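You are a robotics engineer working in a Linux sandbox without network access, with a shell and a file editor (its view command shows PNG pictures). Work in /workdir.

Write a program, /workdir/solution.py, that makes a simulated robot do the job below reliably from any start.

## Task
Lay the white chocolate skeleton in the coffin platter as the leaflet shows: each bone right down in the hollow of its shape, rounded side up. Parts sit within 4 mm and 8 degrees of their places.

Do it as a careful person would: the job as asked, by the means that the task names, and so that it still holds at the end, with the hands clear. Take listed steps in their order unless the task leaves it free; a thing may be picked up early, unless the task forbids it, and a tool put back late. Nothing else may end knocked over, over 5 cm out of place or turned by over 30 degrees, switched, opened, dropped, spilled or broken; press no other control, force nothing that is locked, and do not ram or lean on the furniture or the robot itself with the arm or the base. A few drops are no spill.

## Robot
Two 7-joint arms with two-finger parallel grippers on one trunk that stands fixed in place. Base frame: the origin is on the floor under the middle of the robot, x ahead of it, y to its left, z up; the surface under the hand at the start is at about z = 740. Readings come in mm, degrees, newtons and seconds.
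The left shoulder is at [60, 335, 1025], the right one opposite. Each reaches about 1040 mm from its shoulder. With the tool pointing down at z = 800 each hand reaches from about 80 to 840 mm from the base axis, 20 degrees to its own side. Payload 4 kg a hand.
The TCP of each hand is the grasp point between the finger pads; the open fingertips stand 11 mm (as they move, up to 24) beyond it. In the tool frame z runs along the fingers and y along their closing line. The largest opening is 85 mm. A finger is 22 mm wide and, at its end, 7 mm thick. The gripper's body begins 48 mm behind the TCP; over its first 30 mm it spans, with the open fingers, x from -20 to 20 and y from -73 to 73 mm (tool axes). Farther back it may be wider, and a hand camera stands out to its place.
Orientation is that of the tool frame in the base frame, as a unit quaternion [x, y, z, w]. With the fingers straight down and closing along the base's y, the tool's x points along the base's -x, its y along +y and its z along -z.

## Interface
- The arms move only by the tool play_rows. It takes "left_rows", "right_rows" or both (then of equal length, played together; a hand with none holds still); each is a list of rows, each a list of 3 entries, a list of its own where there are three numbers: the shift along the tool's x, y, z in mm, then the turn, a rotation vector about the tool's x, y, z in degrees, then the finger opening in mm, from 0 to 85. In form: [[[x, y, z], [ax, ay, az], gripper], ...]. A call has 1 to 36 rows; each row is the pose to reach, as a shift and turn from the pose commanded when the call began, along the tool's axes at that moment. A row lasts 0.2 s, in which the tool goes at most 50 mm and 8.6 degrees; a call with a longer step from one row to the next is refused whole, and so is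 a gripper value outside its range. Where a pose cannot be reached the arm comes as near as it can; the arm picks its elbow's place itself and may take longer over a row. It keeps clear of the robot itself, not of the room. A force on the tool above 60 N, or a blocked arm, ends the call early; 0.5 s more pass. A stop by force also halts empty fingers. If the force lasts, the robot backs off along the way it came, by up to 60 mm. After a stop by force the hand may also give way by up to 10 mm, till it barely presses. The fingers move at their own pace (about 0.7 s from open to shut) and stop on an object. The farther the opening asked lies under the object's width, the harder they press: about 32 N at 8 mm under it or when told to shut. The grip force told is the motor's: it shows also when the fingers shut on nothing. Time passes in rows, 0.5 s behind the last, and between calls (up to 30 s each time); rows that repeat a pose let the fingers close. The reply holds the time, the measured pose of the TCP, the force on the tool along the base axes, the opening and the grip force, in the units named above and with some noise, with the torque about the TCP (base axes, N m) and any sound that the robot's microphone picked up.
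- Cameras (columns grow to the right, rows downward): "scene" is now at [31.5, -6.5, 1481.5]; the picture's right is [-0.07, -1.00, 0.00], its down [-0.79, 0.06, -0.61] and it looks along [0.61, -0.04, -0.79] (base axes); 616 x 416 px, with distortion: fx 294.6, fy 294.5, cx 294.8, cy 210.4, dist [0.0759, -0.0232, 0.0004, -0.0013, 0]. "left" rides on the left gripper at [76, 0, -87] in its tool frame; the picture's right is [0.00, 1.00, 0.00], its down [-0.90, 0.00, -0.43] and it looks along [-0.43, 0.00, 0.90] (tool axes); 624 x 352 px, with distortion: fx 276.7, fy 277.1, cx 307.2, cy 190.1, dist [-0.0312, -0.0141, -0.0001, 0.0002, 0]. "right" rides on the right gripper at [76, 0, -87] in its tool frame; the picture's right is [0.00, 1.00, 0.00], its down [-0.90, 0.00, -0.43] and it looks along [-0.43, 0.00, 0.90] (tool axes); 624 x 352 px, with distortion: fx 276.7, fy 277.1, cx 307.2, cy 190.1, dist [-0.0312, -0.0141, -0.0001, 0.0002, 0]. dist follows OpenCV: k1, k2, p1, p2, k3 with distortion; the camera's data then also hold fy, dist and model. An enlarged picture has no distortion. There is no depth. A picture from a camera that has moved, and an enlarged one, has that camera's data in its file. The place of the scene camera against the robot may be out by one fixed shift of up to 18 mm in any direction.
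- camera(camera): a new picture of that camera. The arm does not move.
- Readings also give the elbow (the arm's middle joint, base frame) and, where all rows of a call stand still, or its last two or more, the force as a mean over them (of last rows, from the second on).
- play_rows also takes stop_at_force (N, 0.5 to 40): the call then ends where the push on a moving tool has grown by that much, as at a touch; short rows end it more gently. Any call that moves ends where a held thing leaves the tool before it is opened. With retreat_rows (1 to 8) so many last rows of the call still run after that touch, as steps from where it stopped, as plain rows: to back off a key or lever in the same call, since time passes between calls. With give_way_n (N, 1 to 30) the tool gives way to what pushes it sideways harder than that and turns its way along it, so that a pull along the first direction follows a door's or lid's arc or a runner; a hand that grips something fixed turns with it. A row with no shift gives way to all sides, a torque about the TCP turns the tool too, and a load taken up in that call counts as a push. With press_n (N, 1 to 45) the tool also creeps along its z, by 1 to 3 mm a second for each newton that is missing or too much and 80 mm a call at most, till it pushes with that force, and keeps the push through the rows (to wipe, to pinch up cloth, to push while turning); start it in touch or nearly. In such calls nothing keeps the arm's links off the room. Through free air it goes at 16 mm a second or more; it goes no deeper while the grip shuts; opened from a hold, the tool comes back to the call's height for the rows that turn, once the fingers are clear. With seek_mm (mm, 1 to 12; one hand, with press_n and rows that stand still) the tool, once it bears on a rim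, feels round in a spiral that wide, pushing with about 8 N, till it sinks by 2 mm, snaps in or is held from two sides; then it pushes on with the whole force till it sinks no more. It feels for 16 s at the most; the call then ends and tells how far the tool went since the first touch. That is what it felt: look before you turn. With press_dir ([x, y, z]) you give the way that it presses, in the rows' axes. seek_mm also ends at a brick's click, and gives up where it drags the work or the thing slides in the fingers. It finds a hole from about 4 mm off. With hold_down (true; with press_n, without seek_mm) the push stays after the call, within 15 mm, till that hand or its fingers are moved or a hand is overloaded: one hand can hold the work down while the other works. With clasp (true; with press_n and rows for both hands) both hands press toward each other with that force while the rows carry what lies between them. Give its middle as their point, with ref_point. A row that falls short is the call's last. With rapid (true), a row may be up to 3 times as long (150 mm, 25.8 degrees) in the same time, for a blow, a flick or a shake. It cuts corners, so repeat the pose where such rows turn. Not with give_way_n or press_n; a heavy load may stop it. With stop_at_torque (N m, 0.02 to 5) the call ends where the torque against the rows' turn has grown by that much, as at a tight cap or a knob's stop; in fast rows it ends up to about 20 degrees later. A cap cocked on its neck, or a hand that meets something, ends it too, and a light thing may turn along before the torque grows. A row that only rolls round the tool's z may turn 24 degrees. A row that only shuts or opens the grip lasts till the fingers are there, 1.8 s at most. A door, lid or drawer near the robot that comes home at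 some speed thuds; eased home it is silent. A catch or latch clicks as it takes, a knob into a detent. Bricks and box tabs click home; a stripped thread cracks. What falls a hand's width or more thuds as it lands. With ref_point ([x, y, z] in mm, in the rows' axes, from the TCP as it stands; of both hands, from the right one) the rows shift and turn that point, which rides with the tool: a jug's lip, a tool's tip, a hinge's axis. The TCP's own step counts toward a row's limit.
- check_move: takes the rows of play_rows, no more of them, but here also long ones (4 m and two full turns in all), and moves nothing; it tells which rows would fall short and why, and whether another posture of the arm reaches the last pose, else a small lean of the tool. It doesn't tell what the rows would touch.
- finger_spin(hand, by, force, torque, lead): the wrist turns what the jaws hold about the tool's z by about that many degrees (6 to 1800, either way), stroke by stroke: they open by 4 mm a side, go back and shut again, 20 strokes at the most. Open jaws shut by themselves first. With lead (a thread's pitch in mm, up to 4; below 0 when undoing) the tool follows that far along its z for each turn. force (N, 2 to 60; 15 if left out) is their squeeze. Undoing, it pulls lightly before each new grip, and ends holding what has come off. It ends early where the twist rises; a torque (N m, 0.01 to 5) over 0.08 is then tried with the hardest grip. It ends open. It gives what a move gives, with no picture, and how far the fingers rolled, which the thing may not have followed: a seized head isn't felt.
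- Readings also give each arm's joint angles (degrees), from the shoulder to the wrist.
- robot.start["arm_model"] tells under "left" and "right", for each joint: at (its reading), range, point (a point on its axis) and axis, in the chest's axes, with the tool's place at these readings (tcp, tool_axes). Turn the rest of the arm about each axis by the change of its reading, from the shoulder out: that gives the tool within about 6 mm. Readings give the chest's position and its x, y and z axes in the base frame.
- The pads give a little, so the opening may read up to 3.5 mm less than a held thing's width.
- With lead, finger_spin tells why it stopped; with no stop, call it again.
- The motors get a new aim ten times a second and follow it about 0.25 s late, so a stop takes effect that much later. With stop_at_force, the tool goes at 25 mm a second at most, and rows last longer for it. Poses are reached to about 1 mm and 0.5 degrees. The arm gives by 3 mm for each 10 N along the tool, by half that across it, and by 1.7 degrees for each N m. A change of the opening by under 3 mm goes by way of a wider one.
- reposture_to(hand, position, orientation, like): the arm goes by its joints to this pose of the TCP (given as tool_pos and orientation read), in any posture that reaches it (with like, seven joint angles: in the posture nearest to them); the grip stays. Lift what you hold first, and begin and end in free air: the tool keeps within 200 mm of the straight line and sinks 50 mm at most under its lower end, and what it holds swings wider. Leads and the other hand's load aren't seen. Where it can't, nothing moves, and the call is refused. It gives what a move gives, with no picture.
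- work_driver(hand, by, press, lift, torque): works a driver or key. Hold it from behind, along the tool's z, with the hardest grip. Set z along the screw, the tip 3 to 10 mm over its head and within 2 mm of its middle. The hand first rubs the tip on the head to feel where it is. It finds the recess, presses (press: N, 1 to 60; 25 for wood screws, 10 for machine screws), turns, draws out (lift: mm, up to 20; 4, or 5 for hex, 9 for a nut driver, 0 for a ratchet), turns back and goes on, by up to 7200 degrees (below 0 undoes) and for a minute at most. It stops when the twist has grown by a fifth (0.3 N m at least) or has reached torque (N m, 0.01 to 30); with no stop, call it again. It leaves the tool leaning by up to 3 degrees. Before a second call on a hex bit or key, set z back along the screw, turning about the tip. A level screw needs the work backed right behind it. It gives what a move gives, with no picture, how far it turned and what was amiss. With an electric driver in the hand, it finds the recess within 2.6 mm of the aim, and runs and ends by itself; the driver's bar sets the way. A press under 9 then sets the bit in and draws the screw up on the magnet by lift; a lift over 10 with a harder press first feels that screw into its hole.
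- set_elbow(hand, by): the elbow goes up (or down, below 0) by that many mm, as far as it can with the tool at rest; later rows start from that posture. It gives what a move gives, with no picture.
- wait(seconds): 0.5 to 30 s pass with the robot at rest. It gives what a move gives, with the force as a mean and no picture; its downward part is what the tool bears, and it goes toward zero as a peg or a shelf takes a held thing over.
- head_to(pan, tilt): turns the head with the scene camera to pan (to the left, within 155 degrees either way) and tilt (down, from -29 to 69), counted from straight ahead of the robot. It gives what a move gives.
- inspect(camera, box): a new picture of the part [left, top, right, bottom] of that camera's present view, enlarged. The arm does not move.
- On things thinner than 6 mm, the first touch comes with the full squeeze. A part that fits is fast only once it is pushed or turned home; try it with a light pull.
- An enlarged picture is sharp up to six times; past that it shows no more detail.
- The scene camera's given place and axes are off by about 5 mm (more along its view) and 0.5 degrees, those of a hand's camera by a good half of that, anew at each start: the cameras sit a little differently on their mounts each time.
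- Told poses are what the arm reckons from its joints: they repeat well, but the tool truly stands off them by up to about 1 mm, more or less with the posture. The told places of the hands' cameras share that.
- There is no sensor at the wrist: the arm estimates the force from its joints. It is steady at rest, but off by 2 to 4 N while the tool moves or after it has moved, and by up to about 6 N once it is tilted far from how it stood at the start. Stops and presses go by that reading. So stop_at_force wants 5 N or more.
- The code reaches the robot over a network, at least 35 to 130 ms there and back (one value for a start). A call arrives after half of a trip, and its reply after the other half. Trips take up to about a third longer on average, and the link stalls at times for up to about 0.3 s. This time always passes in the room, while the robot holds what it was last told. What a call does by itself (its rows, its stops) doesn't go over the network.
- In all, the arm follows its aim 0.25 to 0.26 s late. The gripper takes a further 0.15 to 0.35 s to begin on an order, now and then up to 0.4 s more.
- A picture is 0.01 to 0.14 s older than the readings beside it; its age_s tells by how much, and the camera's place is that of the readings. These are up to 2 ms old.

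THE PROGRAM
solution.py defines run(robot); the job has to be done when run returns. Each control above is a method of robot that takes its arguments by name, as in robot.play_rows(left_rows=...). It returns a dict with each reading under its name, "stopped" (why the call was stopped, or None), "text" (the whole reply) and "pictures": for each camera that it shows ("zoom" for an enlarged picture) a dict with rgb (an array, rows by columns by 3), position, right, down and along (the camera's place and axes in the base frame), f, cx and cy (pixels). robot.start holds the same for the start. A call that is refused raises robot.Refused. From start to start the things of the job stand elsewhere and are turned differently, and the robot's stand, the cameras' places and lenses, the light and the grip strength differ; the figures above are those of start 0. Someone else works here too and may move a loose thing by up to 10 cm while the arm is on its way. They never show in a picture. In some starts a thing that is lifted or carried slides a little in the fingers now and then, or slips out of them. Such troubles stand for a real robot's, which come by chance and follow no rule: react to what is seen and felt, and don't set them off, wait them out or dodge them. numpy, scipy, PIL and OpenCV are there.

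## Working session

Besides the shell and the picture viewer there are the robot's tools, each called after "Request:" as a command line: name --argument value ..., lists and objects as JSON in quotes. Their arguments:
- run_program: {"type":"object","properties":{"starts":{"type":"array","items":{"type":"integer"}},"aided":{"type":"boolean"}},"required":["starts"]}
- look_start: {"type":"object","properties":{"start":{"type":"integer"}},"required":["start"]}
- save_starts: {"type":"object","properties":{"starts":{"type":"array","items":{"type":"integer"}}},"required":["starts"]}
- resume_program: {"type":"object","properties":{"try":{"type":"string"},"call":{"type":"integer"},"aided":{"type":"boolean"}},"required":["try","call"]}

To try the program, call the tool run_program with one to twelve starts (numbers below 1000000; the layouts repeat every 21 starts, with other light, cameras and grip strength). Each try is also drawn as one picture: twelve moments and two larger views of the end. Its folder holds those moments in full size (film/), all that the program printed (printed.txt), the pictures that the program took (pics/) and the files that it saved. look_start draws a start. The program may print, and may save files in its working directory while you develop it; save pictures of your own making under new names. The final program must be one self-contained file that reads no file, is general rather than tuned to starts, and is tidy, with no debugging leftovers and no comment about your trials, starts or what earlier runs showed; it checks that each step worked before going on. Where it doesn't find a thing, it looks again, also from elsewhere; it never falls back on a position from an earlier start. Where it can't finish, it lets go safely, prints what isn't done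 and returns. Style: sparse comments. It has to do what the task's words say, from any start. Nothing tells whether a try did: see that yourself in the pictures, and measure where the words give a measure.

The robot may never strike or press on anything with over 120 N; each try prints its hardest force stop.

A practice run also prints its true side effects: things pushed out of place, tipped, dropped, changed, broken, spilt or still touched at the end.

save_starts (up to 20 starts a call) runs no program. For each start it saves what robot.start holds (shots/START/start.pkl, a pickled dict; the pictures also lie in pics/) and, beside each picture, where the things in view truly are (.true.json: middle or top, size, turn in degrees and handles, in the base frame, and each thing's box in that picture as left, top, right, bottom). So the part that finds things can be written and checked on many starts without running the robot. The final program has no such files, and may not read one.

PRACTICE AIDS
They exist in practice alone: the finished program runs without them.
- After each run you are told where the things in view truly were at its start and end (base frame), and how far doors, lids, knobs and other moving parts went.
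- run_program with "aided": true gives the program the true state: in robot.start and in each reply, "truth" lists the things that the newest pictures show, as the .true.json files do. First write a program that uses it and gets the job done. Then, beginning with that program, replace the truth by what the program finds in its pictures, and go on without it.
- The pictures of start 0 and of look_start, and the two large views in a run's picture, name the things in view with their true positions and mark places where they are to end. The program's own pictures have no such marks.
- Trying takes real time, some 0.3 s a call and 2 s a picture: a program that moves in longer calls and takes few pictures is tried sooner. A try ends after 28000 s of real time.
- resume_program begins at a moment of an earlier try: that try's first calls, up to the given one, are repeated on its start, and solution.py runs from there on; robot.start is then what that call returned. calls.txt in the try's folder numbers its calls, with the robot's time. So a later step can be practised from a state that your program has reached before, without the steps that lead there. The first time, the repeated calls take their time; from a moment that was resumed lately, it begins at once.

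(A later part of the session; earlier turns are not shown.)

```bash
cd /workdir; cp -r src src_v4; for s in 5 24 29 31 33; do grep -B14 "TROUBLE no free" runs/014_start$s/dbg.txt | sed 's/  */ /g' | awk '/REFUSED/{if(n++<1)print; next} {n=0; print}' | grep -B2 "TROUBLE no free"| cut -c1-215; done; python odd.py 014_start39 | cut -c1-200 | awk '/TROUBLE/{n=0} n++<6' | head -48
```

```text
814 c584 right play 22 [719.6 -46.52 814.69] [ 0.2 -0.18 0.01 0.04 -0. 0.01] [ 29.3 72. 40.5 28.6 -43.2 84.7 -100.7] [-0.1 -0.3 -0.5] 12.0 28.8 778.2 None []
814 c585 REFUSED check right hand would fall short: row 4, 5, 6, 7 (row 4: joint 4 at its end (1 is at the shoulder); short by 29.0 mm and 0.0 degrees; no clear posture reaches the last pose from here; it does with 
816 c588 TROUBLE no free way for the arm
534 c403 right play 27 [718.53 -46.4 814.64] [-0.53 -0. -0.34 0.1 0.09 -0.21] [21.8 70. 3. 28.3 -7.7 80.1 70.2] [0.2 0.3 1.4] 12.0 19.9 523.1 None []
535 c404 REFUSED check right hand would fall short: row 4, 5, 6, 7 (row 4: joint 4 at its end (1 is at the shoulder); short by 23.0 mm and 0.0 degrees; no clear posture reaches the last pose from here; it does with 
536 c407 TROUBLE no free way for the arm
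--
772 c601 right play 25 [ 718.53 -109.5 813.96] [ 0.47 0.6 0.14 -0. 0. -0.13] [16.5 67.5 -7.3 34.5 6.8 78.3 69.1] [ 0.8 -0.2 -0.5] 12.0 19.8 760.7 None []
773 c602 REFUSED check right hand would fall short: row 5, 6 (row 5: joint 4 at its end (1 is at the shoulder); short by 35.0 mm and 0.0 degrees; no clear posture reaches the last pose from here; it does with the to
776 c609 TROUBLE no free way for the arm
528 c382 right play 19 [704.08 32.82 815.45] [-0.78 0.58 0.35 0.33 0.18 0.17] [ 27.5 71.1 -2.5 26. -0.8 77.6 -117.7] [ 0.5 0.6 -0.6] 10.8 14.6 463.1 None []
529 c383 REFUSED check right hand would fall short: row 5, 6 (row 5: joint 4 at its end (1 is at the shoulder); short by 11.0 mm and 0.0 degrees; no clear posture reaches the last pose from here; it does with the to
532 c390 TROUBLE no free way for the arm
516 c398 right play 28 [629.88 4.85 813.74] [ 0.22 -0.85 0.16 -0.01 -0. -0.03] [27.2 60.9 -8.6 49.5 8. 70. 55.9] [ 0.5 -0.6 -0.3] 12.0 17.2 494.2 None []
517 c399 REFUSED check right hand would fall short: row 5, 6, 7 (row 5: joint 4 at its end (1 is at the shoulder); short by 39.0 mm and 0.0 degrees; no clear posture reaches the last pose from here; it does with the
518 c402 TROUBLE no free way for the arm
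757 c530 right play 10 [668.73 -93. 814.44] [ 0.37 0.3 -0.14 -0.1 -0.08 -0.06] [ 32.7 62.1 26.3 49.5 -19.1 73.6 76.4] [0.3 0.5 0.2] 12.1 17.0 686.5 None []
757 c531 REFUSED check right hand would fall short: row 6, 7 (row 6: joint 4 at its end (1 is at the shoulder); short by 34.0 mm and 0.0 degrees; no clear posture reaches the last pose from here; it does with the to
761 c538 TROUBLE no free way for the arm
== runs/014_start39
114 c68 FIT pregrasp [29] rib cage [486.2 56.7 760. ] yaw -106.2 tilt 0.0 score -216/335 share 0.04 step [0.21 0.01 -0. -0. -0. 0. ] | TRUE WRONG chocolate upper arm bone [-19.8 64.7 -0. ] -23.0 0
114 c68 TROUBLE the rib cage has moved
350 c242 FIT examine [78, 77, 79] upper arm bone [787.2 -538.3 756.8] yaw 136.6 tilt 31.3 score 321/297 share 1.0 2nd 116 vote 1.17 | TRUE ok [1.2 1.7 0.8] 137.0 31
362 c251 FIT examine [81, 80, 82] upper arm bone [787.2 -538.4 756.1] yaw 136.8 tilt 30.9 score 343/319 share 1.0 2nd 221 vote 1.7 | TRUE ok [1.2 1.6 0.1] 137.0 31
485 c345 TROUBLE injected drop forearm [703.43 -96.17 841.72]
485 c345 TROUBLE test drop
520 c363 FIT recognise [110, 109, 111] forearm [704.7 -99. 775. ] yaw -156.9 tilt 85.4 score 110/512 share 0.65 2nd 155 | TRUE ok [-0.3 2. -2. ] -157.0 134
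520 c363 TROUBLE the forearm is not where it was
547 c380 FIT recognise [119, 118, 120] thigh bone [706.8 -98.6 776.7] yaw 22.8 tilt 40.8 score 122/316 share 0.72 2nd 44 | TRUE WRONG chocolate forearm [1.8 2.4 -0.3] -157.0 134
547 c380 FIT examine [119, 118, 120] thigh bone [706.9 -98.8 776.3] yaw 22.8 tilt 139.0 score 25/516 share 0.55 vote 0.97 | TRUE WRONG chocolate forearm [1.9 2.2 -0.7] -157.0 134
557 c386 FIT recognise [119, 118, 120, 122, 121] thigh bone [706.8 -98.6 776.9] yaw 22.9 tilt 42.4 score 178/620 share 0.67 2nd 78 | TRUE WRONG chocolate forearm [1.8 2.4 -0.1] -157.0 134
557 c386 FIT examine [119, 118, 120, 122, 121] thigh bone [706.9 -98.8 776.6] yaw 22.9 tilt 137.7 score -69/974 share 0.51 vote 4.77 | TRUE WRONG chocolate forearm [1.9 2.2 -0.4] -157.0 134
574 c395 FIT recognise [124, 123, 125] forearm [843.3 16.4 754.2] yaw -88.9 tilt 168.1 score 30/802 share 0.59 2nd 5 | TRUE WRONG chocolate skull [88.3 150.4 -13.8] -173.0 0
1242 c799 TROUBLE no forearm was found
1269 c816 FIT recognise [253, 252, 254] thigh bone [706.9 -98.5 777. ] yaw 22.8 tilt 40.8 score 119/318 share 0.71 2nd 67 | TRUE WRONG chocolate forearm [1.9 2.5 0. ] -157.0 134
1269 c816 FIT examine [253, 252, 254] thigh bone [707. -98.6 776.7] yaw 22.8 tilt 139.0 score 16/523 share 0.53 vote 0.26 | TRUE WRONG chocolate forearm [2. 2.4 -0.3] -157.0 134
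1279 c822 FIT recognise [253, 252, 254, 256, 255] thigh bone [706.9 -98.4 777.1] yaw 22.9 tilt 42.3 score 174/624 share 0.68 2nd 52 | TRUE WRONG chocolate forearm [1.9 2.6 0.1] -157.0 134
1279 c822 FIT examine [253, 252, 254, 256, 255] thigh bone [707. -98.6 776.8] yaw 22.9 tilt 137.7 score -84/981 share 0.5 vote 4.89 | TRUE WRONG chocolate forearm [2. 2.4 -0.2] -157.0 134
1295 c831 FIT recognise [258, 257, 259] forearm [843.5 16.1 754.4] yaw -89.2 tilt 170.0 score 22/801 share 0.57 2nd -4 | TRUE WRONG chocolate skull [88.5 150.1 -13.6] -173.0 0
1895 c1192 TROUBLE no forearm was found
1923 c1209 FIT recognise [372, 371, 373] thigh bone [706.7 -98.6 776.8] yaw 22.7 tilt 40.8 score 119/316 share 0.72 2nd 40 | TRUE WRONG chocolate forearm [1.7 2.4 -0.2] -157.0 134
1923 c1209 FIT examine [372, 371, 373] thigh bone [706.9 -98.7 776.5] yaw 22.8 tilt 138.9 score 13/517 share 0.55 vote 0.98 | TRUE WRONG chocolate forearm [1.9 2.3 -0.5] -157.0 134
1935 c1215 FIT recognise [372, 371, 373, 375, 374] thigh bone [706.7 -98.4 777. ] yaw 23.0 tilt 42.5 score 172/622 share 0.68 2nd 33 | TRUE WRONG chocolate forearm [1.7 2.6 0. ] -157.0 134
1936 c1215 FIT examine [372, 371, 373, 375, 374] thigh bone [706.9 -98.6 776.7] yaw 23.0 tilt 137.6 score -84/974 share 0.51 vote 5.15 | TRUE WRONG chocolate forearm [1.9 2.4 -0.3] -157.0 134
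1952 c1224 FIT recognise [377, 376, 378] forearm [843.6 16.4 754.2] yaw -89.2 tilt 168.5 score 20/804 share 0.55 2nd -5 | TRUE WRONG chocolate skull [88.6 150.4 -13.8] -173.0 0
2553 c1587 TROUBLE no forearm was found
2581 c1604 FIT recognise [491, 490, 492] thigh bone [706.8 -98.6 777. ] yaw 22.8 tilt 41.0 score 124/319 share 0.72 2nd 55 | TRUE WRONG chocolate forearm [1.8 2.4 0. ] -157.0 134
2581 c1604 FIT examine [491, 490, 492] thigh bone [706.9 -98.7 776.7] yaw 22.8 tilt 138.8 score 15/519 share 0.55 vote 1.64 | TRUE WRONG chocolate forearm [1.9 2.3 -0.3] -157.0 134
2591 c1610 FIT recognise [491, 490, 492, 494, 493] thigh bone [706.7 -98.6 777.1] yaw 22.9 tilt 42.4 score 175/621 share 0.68 2nd 56 | TRUE WRONG chocolate forearm [1.7 2.4 0.1] -157.0 134
2591 c1610 FIT examine [491, 490, 492, 494, 493] thigh bone [706.9 -98.8 776.8] yaw 23.0 tilt 137.5 score -86/976 share 0.51 vote 5.76 | TRUE WRONG chocolate forearm [1.9 2.2 -0.2] -157.0 134
2608 c1619 FIT recognise [496, 495, 497] forearm [843.7 16.3 753.5] yaw -89.3 tilt 169.6 score 27/801 share 0.57 2nd -6 | TRUE WRONG chocolate skull [88.7 150.3 -14.5] -173.0 0
3165 c1980 TROUBLE no forearm was found
3194 c1997 FIT recognise [610, 609, 611] upper arm bone [715.6 -94.3 774.4] yaw -157.3 tilt 86.0 score 55/338 share 0.62 2nd 32 | TRUE WRONG chocolate forearm [10.6 6.7 -2.6] -157.0 134
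3209 c2006 FIT recognise [613, 614, 612] forearm [843.3 16.2 754.5] yaw -89.2 tilt 169.0 score 14/802 share 0.56 2nd -9 | TRUE WRONG chocolate skull [88.3 150.2 -13.5] -173.0 0
3226 c2015 FIT recognise [616, 617, 615] forearm [806.8 -124.2 752.1] yaw 91.4 tilt 75.6 score -27/491 share 0.59 2nd -2 | TRUE WRONG chocolate skull [51.8 9.8 -15.9] -173.0 0
3245 c2026 FIT recognise [619, 618, 620] forearm [861.3 47.6 755.5] yaw -91.0 tilt 96.4 score 84/432 share 0.61 2nd 73 | TRUE WRONG chocolate foot [62.3 -153.4 -4.5] 106.0 0
3266 c2037 FIT recognise [623, 622, 621] forearm [837.3 -427.6 762.4] yaw 35.1 tilt 100.6 score -92/391 share 0.45 2nd -103 | TRUE WRONG chocolate thigh bone [3.3 5.4 7.4] -139.0 15
3593 c2261 TROUBLE injected drop thigh bone [740.79 -152.32 841.56]
3593 c2261 TROUBLE test drop
3784 c2400 right play 36 [572.2 31.8 776.99] [-0.2 -0.8 7.01 111.88 -64.89 -90.4 ...stopped in row 13 (right hand): the force on the tool changed by as much as was asked; the
3785 c2401 TROUBLE something lies in the way
3865 c2450 unwind right [-77.1 70.9 -126.8 107.8 -122.4 -116.1 175.2]
3910 c2473 TROUBLE injected drop foot [545.04 -167.08 842.48]
3910 c2473 TROUBLE test drop
4076 c2542 REFUSED check left hand would fall short: row 6, 7 (row 6: joint 4 at its end (1 is at the shoulder); short by 31.0 mm and 0.0 degrees; no clear posture reaches the last pose from here; it 
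4076 c2543 REFUSED check left hand would fall short: row 13, 14 (row 13: joint 4 at its end (1 is at the shoulder); short by 22.0 mm and 0.0 degrees; no clear posture reaches the last pose from here; 
4077 c2544 REFUSED check left hand would fall short: row 17, 18 (row 17: joint 4 at its end (1 is at the shoulder); short by 22.0 mm and 0.0 degrees; no clear posture reaches the last pose from here; 
```

```bash
cd /workdir; ls; wc -l src/*; cat build.sh; cat lim2.py inj.py
```

```text
build.sh
core.py
dev.py
devlog.py
e1.py
ed.py
exp1.py
explib.py
fits006.pkl
inj.py
lim.py
lim2.py
mont.py
o1.txt
o2.txt
odd.py
pics
runs
shots
show.py
solution.py
src
src_v1
src_v2
src_v3
src_v4
start0
summ.py
t1.py
t10.py
t11.py
t12.py
t2.py
t3.py
t4.py
t5.py
t6.py
t7.py
t8.py
t9.py
   82 src/a_base.py
  231 src/b_shapes.py
  158 src/c_vision.py
  200 src/d_search.py
  125 src/e_survey.py
  253 src/f_arm.py
  207 src/g_plan.py
  294 src/h_scene.py
  279 src/i_job.py
 1829 total
#!/bin/bash
# build.sh        -> development solution.py (logs to dbg.txt, views.pkl) and core.py
# build.sh final  -> clean solution.py
cd /workdir; cat src/[a-i]_*.py devlog.py > core.py
if [ "$1" = final ]; then cat src/[a-i]_*.py | grep -v '# DEV$' > solution.py
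else (cat core.py; echo '_log["on"] = True'; cat "$@" /dev/null) > solution.py; fi
_bo = Job.back_off
def _limited2(self, n=[0]):
    n[0] += 1
    if n[0] > 16: raise RuntimeError("dev limit troubles")
    return _bo(self)
Job.back_off = _limited2
# practice only: lets some bones go over the platter, to test the recovery
_lah = Job.look_at_hold
_st = {"n": 0, "rng": None}
def _inj(self):
    arm, plan = self.plan.arm, self.plan
    if _st["rng"] is None:
        _st["rng"] = np.random.default_rng(int(arm.lens["f"] * 1000)); _st["at"] = set(_st["rng"].choice(np.arange(2, 18), 4, replace=False).tolist())
    if plan.goal.hollow:
        _st["n"] += 1
        if _st["n"] in _st["at"]:
            to = apply(self.scene.platter, np.r_[_st["rng"].uniform(-150, 100), _st["rng"].uniform(-55, 55), 0]) - plan.goal.frame[:3, 3]
            arm.travel(shifted(arm.tool, (*to[:2], 8)), self.scene.ground())
            o = arm.opening; arm.grip(o + 14); arm.rise(20); arm.opening = o
            note("TROUBLE injected drop", self.scene.held.shape.name, arm.tool[:3, 3])
            raise Trouble("test drop")
    return _lah(self)
Job.look_at_hold = _inj
```

```bash
cd /workdir; cat src/a_base.py src/f_arm.py
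```

```text
"""Lays the white chocolate skeleton in the coffin platter. Units: mm, degrees, newtons."""
import contextlib
import functools
import itertools

import cv2
import numpy as np
from scipy import ndimage, sparse
from scipy.optimize import least_squares
from scipy.spatial.transform import Rotation

X, Y, Z = np.eye(3)


# ---------------------------------------------------------------- poses

def unit(v):
    return v / np.maximum(np.linalg.norm(v, axis=-1, keepdims=True), 1e-9)


def turn(vector):
    return cv2.Rodrigues(np.radians(np.asarray(vector, float)))[0]


def turn_of(matrix):
    return Rotation.from_matrix(matrix[:3, :3]).as_rotvec(degrees=True)


def swing(a, b):
    """Rotation vector of the shortest turn from direction a to direction b."""
    axis = np.cross(a, b)
    return unit(axis) * np.degrees(np.arctan2(np.linalg.norm(axis), a @ b))


def pose(rotation=np.eye(3), position=(0, 0, 0)):
    result = np.eye(4)
    result[:3, :3], result[:3, 3] = rotation, position
    return result


def inverse(frame):
    return pose(frame[:3, :3].T, -frame[:3, :3].T @ frame[:3, 3])


def apply(frame, points):
    return points @ frame[:3, :3].T + frame[:3, 3]


def shifted(frame, shift):
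    return pose(frame[:3, :3], frame[:3, 3] + shift)


def nudged(frame, step):
    return pose(turn(step[3:]) @ frame[:3, :3], frame[:3, 3] + step[:3])


def difference(a, b):
    """The shift and turn, in base axes, that take b to a."""
    return np.r_[a[:3, 3] - b[:3, 3], turn_of(a[:3, :3] @ b[:3, :3].T)]


def apart(a, b):
    step = difference(a, b)
    return np.linalg.norm(step[:3]), np.linalg.norm(step[3:])


def bearing(v):
    return np.degrees(np.arctan2(v[1], v[0]))


def angle(a, b):
    return np.degrees(np.arccos(np.clip(unit(a) @ unit(b), -1, 1)))


def wrap(degrees):
    return (degrees + 180) % 360 - 180


def lifted(xy, z):
    return np.column_stack([xy, np.full(len(xy), z)])


# ---------------------------------------------------------------- arms

DOWN = np.diag([1.0, -1.0, -1.0])
HOME_JOINTS = np.array([-35, 7, 0, 108, 0, 65, 75])
TIP = 20 * Z  # about where a bone is held, in the tool frame


class Trouble(Exception):
    """A step did not work out."""


def tool_axes(yaw, lean=(0, 0, 0)):
    return turn(lean) @ turn(yaw * Z) @ DOWN


def yaw_and_lean(frame):
    lean = swing(-Z, frame[:3, 2])
    return bearing(turn(-lean) @ frame[:3, 0]), lean


def way_up(tool):
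    """The steepest direction that runs along the finger pads."""
    return unit(Z - tool[2, 1] * tool[:3, 1])


def zoom_box(lens, camera, points):
    """The box of a camera's plain picture that holds the points, in that picture's proportions."""
    q = apply(inverse(camera), points)
    flat = np.clip(q[:, :2] / np.maximum(q[:, 2:], 1), -1.2, 1.2)
    k1, k2 = lens.get("dist", (0, 0))[:2]
    squared = (flat ** 2).sum(1, keepdims=True)
    pixels = flat * (1 + k1 * squared + k2 * squared ** 2) * lens["f"] + (lens["cx"], lens["cy"])
    size = np.array(lens["rgb"].shape[1::-1])
    low, high = pixels.min(0).clip(0, size), pixels.max(0).clip(0, size)
    half = size / 2 * max(((high - low) / size).max(), 1 / 6)
    middle = np.clip((low + high) / 2, half, size - half)
    return np.r_[middle - half, middle + half].round().astype(int).tolist()


def ball(point, radius):
    return point + radius * unit(np.array([way for way in itertools.product((-1, 0, 1), repeat=3) if any(way)]))


class Head:
    def __init__(self, robot):
        self.robot, self.lens, self.correction = robot, robot.start["pictures"]["scene"], np.eye(4)

    def turn_to(self, pan, tilt):
        self.robot.head_to(pan=float(pan), tilt=float(np.clip(tilt, -29, 69)))
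        self.lens = self.robot.camera(camera="scene")["pictures"]["scene"]

    def look(self, points=None):
        box = [0, 0, *self.lens["rgb"].shape[1::-1]]
        if points is not None:
            box = zoom_box(self.lens, View(self.lens, self.correction).frame, points)
        view = View(self.robot.inspect(camera="scene", box=box)["pictures"]["zoom"], self.correction)
        keep(view)  # DEV
        return view


class Arm:
    def __init__(self, robot, side):
        self.robot, self.side, self.sign = robot, side, 1 if side == "left" else -1
        self.reply = start = robot.start
        model = start["arm_model"][side]
        joints = np.array([model["point"][1], model["point"][3], model["point"][5], model["tcp"]])
        self.upper, self.fore, self.hand = np.linalg.norm(np.diff(joints, axis=0), axis=1)
        self.shoulder = np.r_[model["point"][0][:2], joints[0, 2]] + start["chest position"]
        self.aim, self.opening = self.measured(), 85.0  # as commanded
        self.lens = start["pictures"][side]
        self.mount = pose(self.aim[:3, :3].T @ View(self.lens).told[:3, :3], (76, 0, -87))
        self.correction = np.eye(4)  # of the camera on its mount
        self.offset = np.zeros(3)  # of the tool as the pictures place it, against its readings
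        self.load = np.zeros((0, 3))  # points of a held bone, in the tool frame
        self.unreached = []  # tool poses that the arm found no way to
        self.home = pose(tool_axes(-40 * self.sign), self.shoulder + (270, 190 * self.sign, -25))

    def read(self, name):
        return np.array(self.reply[f"{self.side}_{name}"])

    def measured(self):
        return pose(Rotation.from_quat(self.read("orientation")).as_matrix(), self.read("tool_pos"))

    @property
    def tool(self):
        return shifted(self.aim, self.offset)

    def posture(self, frames):
        """Stretch, wrist bend, forearm twist, hand roll and elbow of tool poses, with the elbow on top."""
        x, y, z, position = np.moveaxis(frames[..., :3, :], -1, 0)
        span = position - self.hand * z - self.shoulder
        stretch = np.linalg.norm(span, axis=-1, keepdims=True)
        along = (self.upper ** 2 - self.fore ** 2 + stretch ** 2) / (2 * stretch)
        hinge = unit(np.cross(Z, span))
        elbow = unit(span) * along + np.cross(unit(span), hinge) * np.sqrt(np.maximum(self.upper ** 2 - along ** 2, 0))
        forearm = unit(span - elbow)
        axis = unit(np.cross(forearm, z))
        bend, twist = (np.degrees(np.arccos(np.clip((a * b).sum(-1), -1, 1))) for a, b in ((forearm, z), (axis, hinge)))
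        roll = np.degrees(np.arctan2((axis * x).sum(-1), -(axis * y).sum(-1)))
        return stretch[..., 0], bend, twist, roll, elbow + self.shoulder

    def strain(self, frames, slack=0):
        """0 for easy tool poses, more toward the joints' ends, and infinite where out of reach."""
        stretch, bend, twist, roll, _ = self.posture(frames)
        spare = np.array([(self.upper + self.fore - 10 - stretch) / 30, (stretch - 300) / 80, (110 - bend) / 15,
                          (bend - 18) / 15, (105 - twist) / 30, (166 - np.abs(roll)) / 25])
        failures = sum((((frames - frame) / [0.6, 0.6, 0.6, 60]) ** 2).sum((-2, -1)) < 1 for frame in self.unreached)
        cost = 5 * (np.clip(1 - spare, 0, 1) ** 2).sum(0) + 25 * failures
        return np.where((spare > -slack).all(0) & (failures < 2 + 10 * slack), cost, np.inf)

    def path(self, start, goal, step=45):
        """Poses along a straight line, with the hand turning the way that its last joint allows."""
        (yaw, lean), (last_yaw, last_lean) = yaw_and_lean(start), yaw_and_lean(goal)
        rolls = self.posture(np.array([start, goal]))[3]
        if apart(start, self.tool)[1] < 1:
            actual = -self.sign * self.read("joint angles")[6]
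            rolls[0] = actual + wrap(rolls[0] - actual)
        spin = rolls[1] - rolls[0] + wrap(last_yaw - yaw - rolls[1] + rolls[0])
        first, last = apply(start, TIP), apply(goal, TIP)
        count = int(max(np.linalg.norm(last - first) / step, (abs(spin) + np.linalg.norm(last_lean - lean)) / 8.2)) + 1
        poses = []
        for part in np.arange(1, count + 1) / count:
            axes = tool_axes(yaw + part * spin, lean + part * (last_lean - lean))
            poses.append(pose(axes, first + part * (last - first) - axes @ TIP))
        return poses

    def rows(self, poses):
        rows, last = [], np.zeros(3)
        for frame in poses:
            step = inverse(self.tool) @ frame
            short = turn_of(step)
            last = min(short, short - 360 * unit(short), key=lambda spin: np.linalg.norm(spin - last))
            rows.append([step[:3, 3].round(3).tolist(), last.round(3).tolist(), self.opening])
        return {f"{self.side}_rows": rows}

    def reaches(self, route):
        return "fall short" not in self.robot.check_move(**self.rows(route[::-1 - len(route) // 36][::-1]))["text"]

    def play(self, poses, **options):
        """Moves through the poses; returns why it stopped early, if it did."""
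        for first in range(0, len(poses), 36):
            part = poses[first:first + 36]
            self.reply = self.robot.play_rows(**self.rows(part), **options)
            end = shifted(part[-1], -self.offset)
            error = difference(self.measured(), end)
            note(self.side, "play", len(part), end[:3, 3], error, self.read("joint angles"), self.read("ft_force"), self.read("opening"), self.read("gripper_force"), self.reply["t"], self.reply["stopped"], [line for line in self.reply["text"].split("\n") if "sound" in line or "reach" in line])  # DEV
            if self.reply["stopped"]:
                self.aim = self.measured()
                return self.reply["stopped"]
            if np.linalg.norm(error[:3]) > 8 or np.linalg.norm(error[3:]) > 3:
                self.aim = self.measured()
                return "the arm fell short"
            self.aim = nudged(end, (0.0 if options else 0.15) * error)
        return None

    def routes(self, goal, ground):
        """Ways to a pose: straight up, across above everything, and straight down."""
        points = np.vstack([hand_points(round(self.opening)), self.load])
        middle = (self.tool[:3, 3] + goal[:3, 3]) / 2
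        hubs = [self.shoulder + unit((middle - self.shoulder) * [1, 1, 0]) * reach for reach in (520, 430)]

        def raised(frame, level):
            return shifted(frame, max(0, level - apply(frame, points)[:, 2].min()) * Z)

        for rise, hub in itertools.product((14, 30, 60, 110), [None] + hubs):
            ends = [raised(frame, ground.top + rise) for frame in (self.tool, goal)]
            via = [] if hub is None else [pose(end[:3, :3], (*hub[:2], end[2, 3])) for end in ends]
            stops = [ends[0], *via, ends[1]]
            across = [frame for a, b in zip(stops, stops[1:]) for frame in self.path(a, b)]
            swept = [apply(frame, points) for frame in across]
            if all(part[:, 2].min() > ground.top + 8 and ground.clearance(part) > 0 for part in swept):
                up, down = ([] if apart(a, b)[0] < 1 else [a] + self.path(a, b, 20) + [b]
                            for a, b in ((self.tool, ends[0]), (ends[1], goal)))
                yield up[1:] + across + (down or [goal])

    def travel(self, goal, ground):
        if max(apart(self.tool, goal)) < 0.5:
            return
        for slack in (0.3, 1.5, np.inf):
            easy = (route for route in self.routes(goal, ground) if np.isfinite(self.strain(np.array(route), slack)).all())
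            for route in filter(self.reaches, itertools.islice(easy, 4)):
                stopped = self.play(route)
                if stopped:
                    raise Trouble(stopped)
                return self.raise_elbow()
        self.unreached.append(goal)
        raise Trouble("no free way for the arm")

    def lower(self, goal, force=7):
        """Goes to a pose, slowly at the end and only as far as a first touch; returns how far short it stayed."""
        near = shifted(goal, unit(self.tool[:3, 3] - goal[:3, 3]) * min(8, apart(self.tool, goal)[0]))
        stopped = self.play(self.path(self.tool, near, 5) + self.path(near, goal, 2.1) + [goal], stop_at_force=force)
        return max(self.tool[2, 3] - goal[2, 3], 0.01) if stopped else 0.0

    def rise(self, distance):
        goal = shifted(self.tool, distance * way_up(self.tool))
        return self.play(self.path(self.tool, goal, 9) + [goal])

    def grip(self, opening):
        self.opening = float(np.clip(opening, 0, 85))
        self.play([self.tool] * 2)

    def holds(self):
        return self.read("gripper_force") > 5 and self.read("opening") > self.opening + 0.5

    def viewpoints(self, ground, point, yaw, distance, offsets):
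        """Tool poses side by side, turned about as asked, from which the camera sees a point clear of the fingers."""
        hinge = unit(np.cross(point - self.shoulder, Z))
        sight = self.mount[:3, 3] + distance * unit(Z - 0.23 * X)
        options = []
        for spin, lean in itertools.product(range(-180, 180, 15), range(-20, 61, 10)):
            axes = tool_axes(yaw + spin, lean * hinge)
            frames = np.array([pose(axes, point - axes @ (sight + (*offset, 0))) for offset in offsets])
            slant = angle(axes @ (Z - 0.23 * X), -Z)
            options.append((2 * self.strain(frames).max() + 0.1 * abs(lean) + 0.012 * slant ** 2 + 0.12 * abs(spin), frames))
        for cost, frames in sorted(options, key=lambda option: option[0]):
            if np.isfinite(cost) and all(ground.clearance(apply(frame, hand_points(85))) > 45 for frame in frames):
                return list(min(frames, frames[::-1], key=lambda order: apart(order[0], self.tool)[0]))
        return []

    def unwind(self):
        """Goes home by the joints, unless the arm is there and in its usual posture."""
        if apart(self.tool, self.home)[0] < 10 and np.abs(self.read("joint angles") - HOME_JOINTS).max() < 60:
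            return
        note("unwind", self.side, self.read("joint angles"))  # DEV
        self.play(self.path(self.tool, shifted(self.tool, max(0, self.home[2, 3] - 40 - self.tool[2, 3]) * Z)))
        try:
            self.reply = self.robot.reposture_to(
                hand=self.side, position=self.home[:3, 3].tolist(), like=HOME_JOINTS.tolist(),
                orientation=Rotation.from_matrix(self.home[:3, :3]).as_quat().tolist())
        except self.robot.Refused as refusal:
            raise Trouble(refusal) from refusal
        self.aim, self.unreached = self.measured(), []

    def raise_elbow(self):
        elbow = self.posture(self.aim)[4]
        span = unit(apply(self.aim, -self.hand * Z) - self.shoulder)
        if angle(np.cross(span, elbow - self.shoulder), np.cross(span, self.read("elbow") - self.shoulder)) > 45:
            rise = elbow[2] - self.read("elbow")[2]
            if rise > 30:
                with contextlib.suppress(self.robot.Refused):
                    self.reply = self.robot.set_elbow(hand=self.side, by=float(min(0.85 * rise, 300)))
                note("elbow", rise, self.read("joint angles"), difference(self.measured(), self.aim), self.reply["t"])  # DEV

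    def look(self, points):
        box = zoom_box(self.lens, self.tool @ self.mount @ self.correction, points)
        view = View(self.robot.inspect(camera=self.side, box=box)["pictures"]["zoom"], self.correction)
        view.tool, view.opening = view.told @ inverse(self.mount), float(self.read("opening"))
        self.offset = self.offset + 0.2 * (view.tool[:3, 3] - self.read("tool_pos") - self.offset)
        keep(view)  # DEV
        return view
```

```bash
cd /workdir; cat src/h_scene.py
```

```text
# ---------------------------------------------------------------- what the robot knows of the table

NOMINAL_TABLE = 740.0
ON_LEVEL = stiffness((5, 5, 0.02), (0.01, 0.01, 2))  # a thing that can only slide and turn


def outline_of(frame, outline, margin=0.0):
    return apply(frame, lifted(outline + margin * np.sign(outline - outline.mean(0)), 0))


class Scene:
    def __init__(self, robot):
        self.head, self.arms = Head(robot), [Arm(robot, "left"), Arm(robot, "right")]
        self.table = NOMINAL_TABLE
        self.platter = self.board = self.leaflet = self.held = None
        self.bones, self.fresh = [], False
        self.leads = []  # pale spots that the head could not make out
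        self.blanks = []  # places where a hand found nothing

    def ground(self, without=None):
        return self.ground_of([bone for bone in self.bones if bone not in (without, self.held)])

    def ground_of(self, bones):
        return Ground(self.table, self.board, self.platter, self.leaflet, bones)

    def covers(self, without=None):
        return [apply(bone.frame, solid) for bone in self.bones if bone is not without for solid in bone.shape.solids]

    def empty_hollows(self):
        return [hollow for hollow in HOLLOWS if all(bone.hollow is not hollow for bone in self.bones)]

    def seated(self):
        return [bone for bone in self.bones if bone.hollow]

    def loose(self):
        return [bone for bone in self.bones if not bone.hollow and bone is not self.held]

    def surplus(self, shape):
        return sum(bone.shape is shape for bone in self.bones) - sum(hollow.shape is shape for hollow in HOLLOWS)

    def over_platter(self, point):
        return outside(PLATTER_OUTLINE, apply(inverse(self.platter), point)) < 0

    def park(self, arm):
        """Takes an arm out of the head's view; one that holds a bone waits low over a corner of the board."""
        if len(arm.load):
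            corner = min(outline_of(self.board, BOARD_OUTLINE, -40), key=lambda point: np.linalg.norm(point - arm.shoulder))
            with contextlib.suppress(Trouble):
                arm.travel(pose(arm.home[:3, :3], corner + 85 * Z), self.ground())
        elif apart(arm.tool, arm.home)[0] > 10:
            with contextlib.suppress(Trouble):
                arm.travel(arm.home, self.ground())
            arm.unwind()

    def go(self, arm, goal):
        for other in self.arms:
            if other is not arm:
                self.park(other)
        arm.travel(goal, self.ground())

    def pictures(self, arm, points, yaw, radius, offsets, distance=215):
        """For each point, its pictures from the viewpoints round the first one; the steepest comes first."""
        frames = arm.viewpoints(self.ground(), points[0], yaw, distance, offsets)
        if not frames:
            raise Trouble("no place to look from")
        rounds = []
        for frame in frames:
            self.go(arm, frame)
            rounds.append([arm.look(ball(point, radius)) for point in points])
        rounds.sort(key=lambda views: angle(views[0].eye - points[0], Z))
        return [list(views) for views in zip(*rounds)]

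    def begin(self):
        """Clears the view, finds the platter and measures all cameras against it."""
        for arm in self.arms:
            arm.play(arm.path(arm.tool, arm.home))
            arm.unwind()
        for gaze in (None, (0, 50), (30, 50), (-30, 50), (0, 35), (0, 65)):
            if gaze:
                self.head.turn_to(*gaze)
            if self.find_furniture():
                self.calibrate()
                return
        raise Trouble("the platter and its board were not found")

    def find_furniture(self):
        view = self.head.look()
        platter = find_platter(view, self.table + BOARD_HEIGHT + PLATTER_HEIGHT)
        board = None if platter is None else find_board(view, platter)
        if board is None:
            return False
        self.move_platter(platter)
        self.board, self.leaflet = board, find_leaflet(view, platter, self.table)
        return True

    def calibrate(self):
        cameras, sightings = [*self.arms, self.head], []

        def sight(camera):
            view = camera.look(outline_of(self.platter, PLATTER_OUTLINE, 35))
            rough = sweep(view, 2, PLATTER_OUTLINE, self.platter, 32, 0)[0]
            fit = align(PLATTER, rough, [view], stiffness(20, 2), (4, 2.5, 1.5, 0.7, 0.3))
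            keep_fit("calibrate", fit, [view])  # DEV
            if fit.share > 0.6:
                spread = np.linalg.inv(fit.information) + np.linalg.inv(stiffness(0.4, 0.08))
                weights = np.linalg.cholesky(np.linalg.inv(spread)).T
                sightings.append((cameras.index(camera), view.told, inverse(view.frame) @ fit.frame, weights))

        sight(self.head)
        for arm in self.arms:
            ahead = bearing(self.platter[:3, 3] - arm.shoulder)
            for spin in (-100, 0, 100):
                yaw = ahead + arm.sign * spin
                for frame in arm.viewpoints(self.ground(), self.platter[:3, 3], yaw, 260, [(0, -100), (0, 100)]):
                    with contextlib.suppress(Trouble):
                        self.go(arm, frame)
                    sight(arm)

        def unpack(values):
            platter = nudged(self.platter, np.r_[values[:3], 0, 0, values[3]])
            return platter, [nudged(np.eye(4), step) for step in values[4:22].reshape(3, 6)], values[22:].reshape(3, 3)

        def misfit(values):
            platter, corrections, strays = unpack(values)
            expected = np.repeat([3, 0.35, 3, 0.35, 12, 0.5, 0.6, 0.6, 0.6], 3)
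            errors = [weights @ difference(told @ corrections[index] @ seen, shifted(platter, strays[index]))
                      for index, told, seen, weights in sightings]
            return np.concatenate(errors + [values[4:] / expected, [values[2] / 0.3]])

        self.platter, corrections, _ = unpack(least_squares(misfit, np.zeros(31), loss="soft_l1", f_scale=2).x)
        self.table = self.platter[2, 3] - BOARD_HEIGHT - PLATTER_HEIGHT
        for camera, correction in zip(cameras, corrections):
            camera.correction = correction
        note("calibrated", self.platter[:3, 3], bearing(self.platter[:3, 0]), *[difference(c, np.eye(4)) for c in corrections])  # DEV
        [note("  misfit", index, difference(told @ corrections[index] @ seen, self.platter)) for index, told, seen, _ in sightings]  # DEV

    def move_platter(self, frame):
        for bone in self.bones:
            if bone.hollow:
                bone.frame = frame @ inverse(self.platter) @ bone.frame
        self.platter = frame

    def survey(self):
        """Finds everything anew with the head."""
        for arm in sorted(self.arms, key=lambda arm: -apart(arm.tool, arm.home)[0]):
            self.park(arm)
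        before = self.platter
        if not self.find_furniture():
            raise Trouble("the platter is out of sight")
        close = self.head.look(outline_of(self.platter, PLATTER_OUTLINE, 20))
        fit = align(PLATTER, self.platter, [close], ON_LEVEL, (3, 1.5, 0.7), covers=self.covers(self.held))
        keep_fit("survey", fit, [close])  # DEV
        self.move_platter(before if apart(fit.frame, before)[0] < 1.5 and apart(fit.frame, before)[1] < 0.5 else fit.frame)
        wide = self.head.look(outline_of(self.board, BOARD_OUTLINE, 150))
        self.board = align(BOARD, self.board, [wide], ON_LEVEL, (4, 2)).frame
        keep_fit("survey", align(BOARD, self.board, [wide], ON_LEVEL, (1,)), [wide])  # DEV
        if self.leaflet is not None:
            self.leaflet = align(LEAFLET, self.leaflet, [wide], ON_LEVEL, (6, 3, 2)).frame
            keep_fit("survey", align(LEAFLET, self.leaflet, [wide], ON_LEVEL, (1,)), [wide])  # DEV
        earlier = self.bones
        unseen = [bone for bone in self.loose() if not wide.shows(bone.frame[None, :3, 3], self.hands())[0]]
        self.bones = [bone for bone in earlier if bone is self.held or bone in unseen or self.still_in(close, bone)]
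        self.leads, self.fresh, zooms = [], True, [close]
        screens = self.hands() + ([] if self.leaflet is None else [outline_of(self.leaflet, LEAFLET_OUTLINE)])
        for spot in pale_spots(wide, self.board, self.platter, screens, 150):
            for least in (20, 30, 30, 30):
                spot = spot[wide.shows(spot, self.covers(self.held), 3)]
                if len(spot) < least or not self.make_out(wide, spot, zooms):
                    break
        self.recall(earlier)
        sure = [bone for bone in earlier if bone.examined and not bone.hollow]
        self.bones = list(dict.fromkeys(next((old for old in sure if old.distance(bone.place) < 12), bone)
                                        if bone not in earlier else bone for bone in self.bones))

    def still_in(self, view, bone):
        if not bone.hollow:
            return False
        top = apply(bone.frame, bone.shape.core + HALF * Z)
        rim = apply(self.platter, lifted(boundary([0.95 * PLATTER_OUTLINE], 10.0)[0], 0))
        pale, dark = (view.sample(view.project(points[None]))[0, :, 1] for points in (top, rim))
        return np.mean(pale > np.median(dark) + 0.5) > 0.7

    def hands(self):
        return [apply(arm.tool, np.vstack([hand_points(85), arm.load])) for arm in self.arms]

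    def make_out(self, wide, spot, zooms):
        """Adds the bone that best explains a pale spot, if one does."""
        ground = self.ground_of([])
        seeds = [spot.mean(0)]
        for point in spot[::3]:
            if np.linalg.norm(seeds - point, axis=1).min() > 15:
                seeds.append(point)
        fits = []
        for seed in seeds[:14]:
            seed = wide.on_level(wide.project(seed[None]), ground.heights(seed + ball(0, 14)).mean() + HALF)[0]
            if not any(zoom.shows(ball(seed, 42)).all() for zoom in zooms):
                zooms.append(self.head.look(ball(seed, 45)))
            view = max(zooms, key=lambda zoom: (zoom.shows(ball(seed, 42)).sum(), zoom.focal))
            fits.append(recognise([view], [seed], self.ground()))
            fits[-1].view = view  # DEV
            if fits[-1].share > 0.85:
                break
        fit = best_of(fits)
        keep_fit("spot", fit, [fit.view], size=len(spot), tries=len(fits))  # DEV
        taken = self.blanks + [bone.place for bone in self.bones if bone is not self.held]
        if fit.share < 0.62 or any(np.linalg.norm(fit.frame[:3, 3] - place) < 10 for place in taken):
            self.leads.append(spot.mean(0))
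            return False
        self.bones.append(Bone(fit.model, fit.frame))
        return True

    def identify(self, views, place, known, reach=1, shapes=SHAPES, hints=()):
        """The bone near a place in several pictures, other than the known ones; None if there is none."""
        ground = self.ground_of(known)
        steps = np.array(list(itertools.product(range(-reach, reach + 1), repeat=2)))
        fit = recognise(views, place + lifted(2 * SLIDE * CELL * steps, 0), ground, shapes, hints, platter=self.platter)
        keep_fit("recognise", fit, views)  # DEV
        if fit.score < 20 + 0.22 * fit.count or buried(fit, ground) or not is_pale(fit, views):
            return None
        level = np.ptp(ground.heights(apply(fit.frame, fit.model.skin))) == 0
        square = squared_up(fit, views, platter=self.platter)
        if square.score > (0.7 if level and not self.over_platter(fit.frame[:3, 3]) else 0.96) * fit.score:
            fit = square
        if not fit.model.marks and side_vote(fit, views) < 0:
            fit = align(fit.model, fit.frame @ pose(turn(180 * X)), views, stiffness(2, 0.5), (0.6, 0.3), platter=self.platter)
        keep_fit("examine", fit, views, vote=side_vote(fit, views))  # DEV
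        levels = self.table + np.cumsum([0, BOARD_HEIGHT, PLATTER_HEIGHT - HOLLOW_DEPTH, HOLLOW_DEPTH])
        drop = min(levels - fit.model.lowest(fit.frame), key=abs)
        if abs(drop) < 2.5:
            ray = fit.frame[:3, 3] - np.mean([view.eye for view in views], axis=0)
            fit.frame = shifted(fit.frame, ray * drop / ray[2])
        return fit

    def examine(self, arm, point, yaw):
        """Looks at a place and the bones round it from three sides; returns the bone that lies there, if any."""
        near = sorted((bone for bone in self.loose() if bone.distance(point) < 70), key=lambda bone: bone.distance(point))
        places = [point] + [bone.place for bone in near if bone.distance(point) > 1]
        known, found = [bone for bone in self.bones if bone not in near], []
        pictures = self.pictures(arm, places, yaw, 52, [(15, -100), (-45, 0), (15, 100)])
        self.board = align(BOARD, self.board, pictures[0], stiffness((0.3, 0.3, 0.01), 0.003), (2, 1), covers=self.covers()).frame
        for place, views in zip(places, pictures):
            hints = [(bone.shape, bone.frame) for bone in near if bone.distance(place) < 1]
            fit = self.identify(views, place, known + found, hints=hints)
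            if fit and place is point and (abs(fit.frame[2, 2]) < 0.6 or fit.share < 0.75):
                across = yaw + (bearing(fit.frame[:3, 2]) - yaw) % 180 - 90 if abs(fit.frame[2, 2]) < 0.6 else yaw + 90
                views += self.pictures(arm, [fit.frame[:3, 3]], across, 46, [(0, -130), (0, 130)], 185)[0]
                fit = self.identify(views, fit.frame[:3, 3], known, hints=[(fit.model, fit.frame)])
            if fit:
                found.append(Bone(fit.model, fit.frame))
                found[-1].hollow, found[-1].examined = self.seated_in(fit), True
        unseen = [old for old in near if old.distance(point) > 1 and all(bone.distance(old.place) > 25 for bone in found)]
        self.bones, self.fresh = known + found + unseen, False
        self.recall(near)
        there = [bone for bone in found if bone.distance(point) < 45]
        if not there:
            self.blanks.append(point)
        return min(there, key=lambda bone: bone.distance(point), default=None)

    def recall(self, earlier):
        for bone, old in itertools.product(self.bones, earlier):
            if bone.shape is old.shape and bone.distance(old.place) < 20:
                bone.failed = old.failed

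    def comb(self, arm, point, shapes):
        """Tries the shapes all round a point, also on top of other bones; returns where one of them lies, if it does."""
        views = self.pictures(arm, [point], yaw_and_lean(arm.tool)[0], 105, [(0, -90), (-30, 0), (0, 90)], 250)[0]
        fit = self.identify(views, point, self.bones, 4, shapes)
        return fit and fit.frame[:3, 3]

    def seated_in(self, fit, platter=None):
        local = inverse(self.platter if platter is None else platter) @ fit.frame
        top = apply(local, fit.model.corners)[:, 2].max() + HOLLOW_DEPTH - 2 * HALF
        for hollow in HOLLOWS:
            errors = [apart(local, hollow.seat @ twin) for twin in hollow.shape.twins]
            if hollow.shape is fit.model and top < 2.5 and any(shift < 3 and spin < 8 for shift, spin in errors):
                return hollow
        return None

    def check_seats(self, arm, point, radius):
        """Looks at the platter round a point and notes which of the bones there lie right down in their hollows."""
        views = self.pictures(arm, [point], yaw_and_lean(arm.tool)[0], radius + 35, [(0, -85), (0, 85)], 190)[0]
        platter = align(PLATTER, self.platter, views, stiffness((5, 5, 1), (0.1, 0.1, 2)), covers=self.covers())
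        keep_fit("check", platter, views)  # DEV
        if platter.share < 0.55:
            raise Trouble("the platter has moved")
        for bone in self.bones:
            if bone.hollow and bone.distance(point) < radius:
                fit = align(bone.shape, platter.frame @ inverse(self.platter) @ bone.frame, views, stiffness(4, (3, 3, 6)),
                            (2, 1, 0.5, 0.3), platter=platter.frame)
                keep_fit("check", fit, views, seat=min((difference(inverse(platter.frame) @ fit.frame, bone.hollow.seat @ t) for t in bone.shape.twins), key=np.linalg.norm))  # DEV
                bone.frame = self.platter @ inverse(platter.frame) @ fit.frame
                bone.hollow = self.seated_in(fit, platter.frame) if fit.share > 0.7 else None
```

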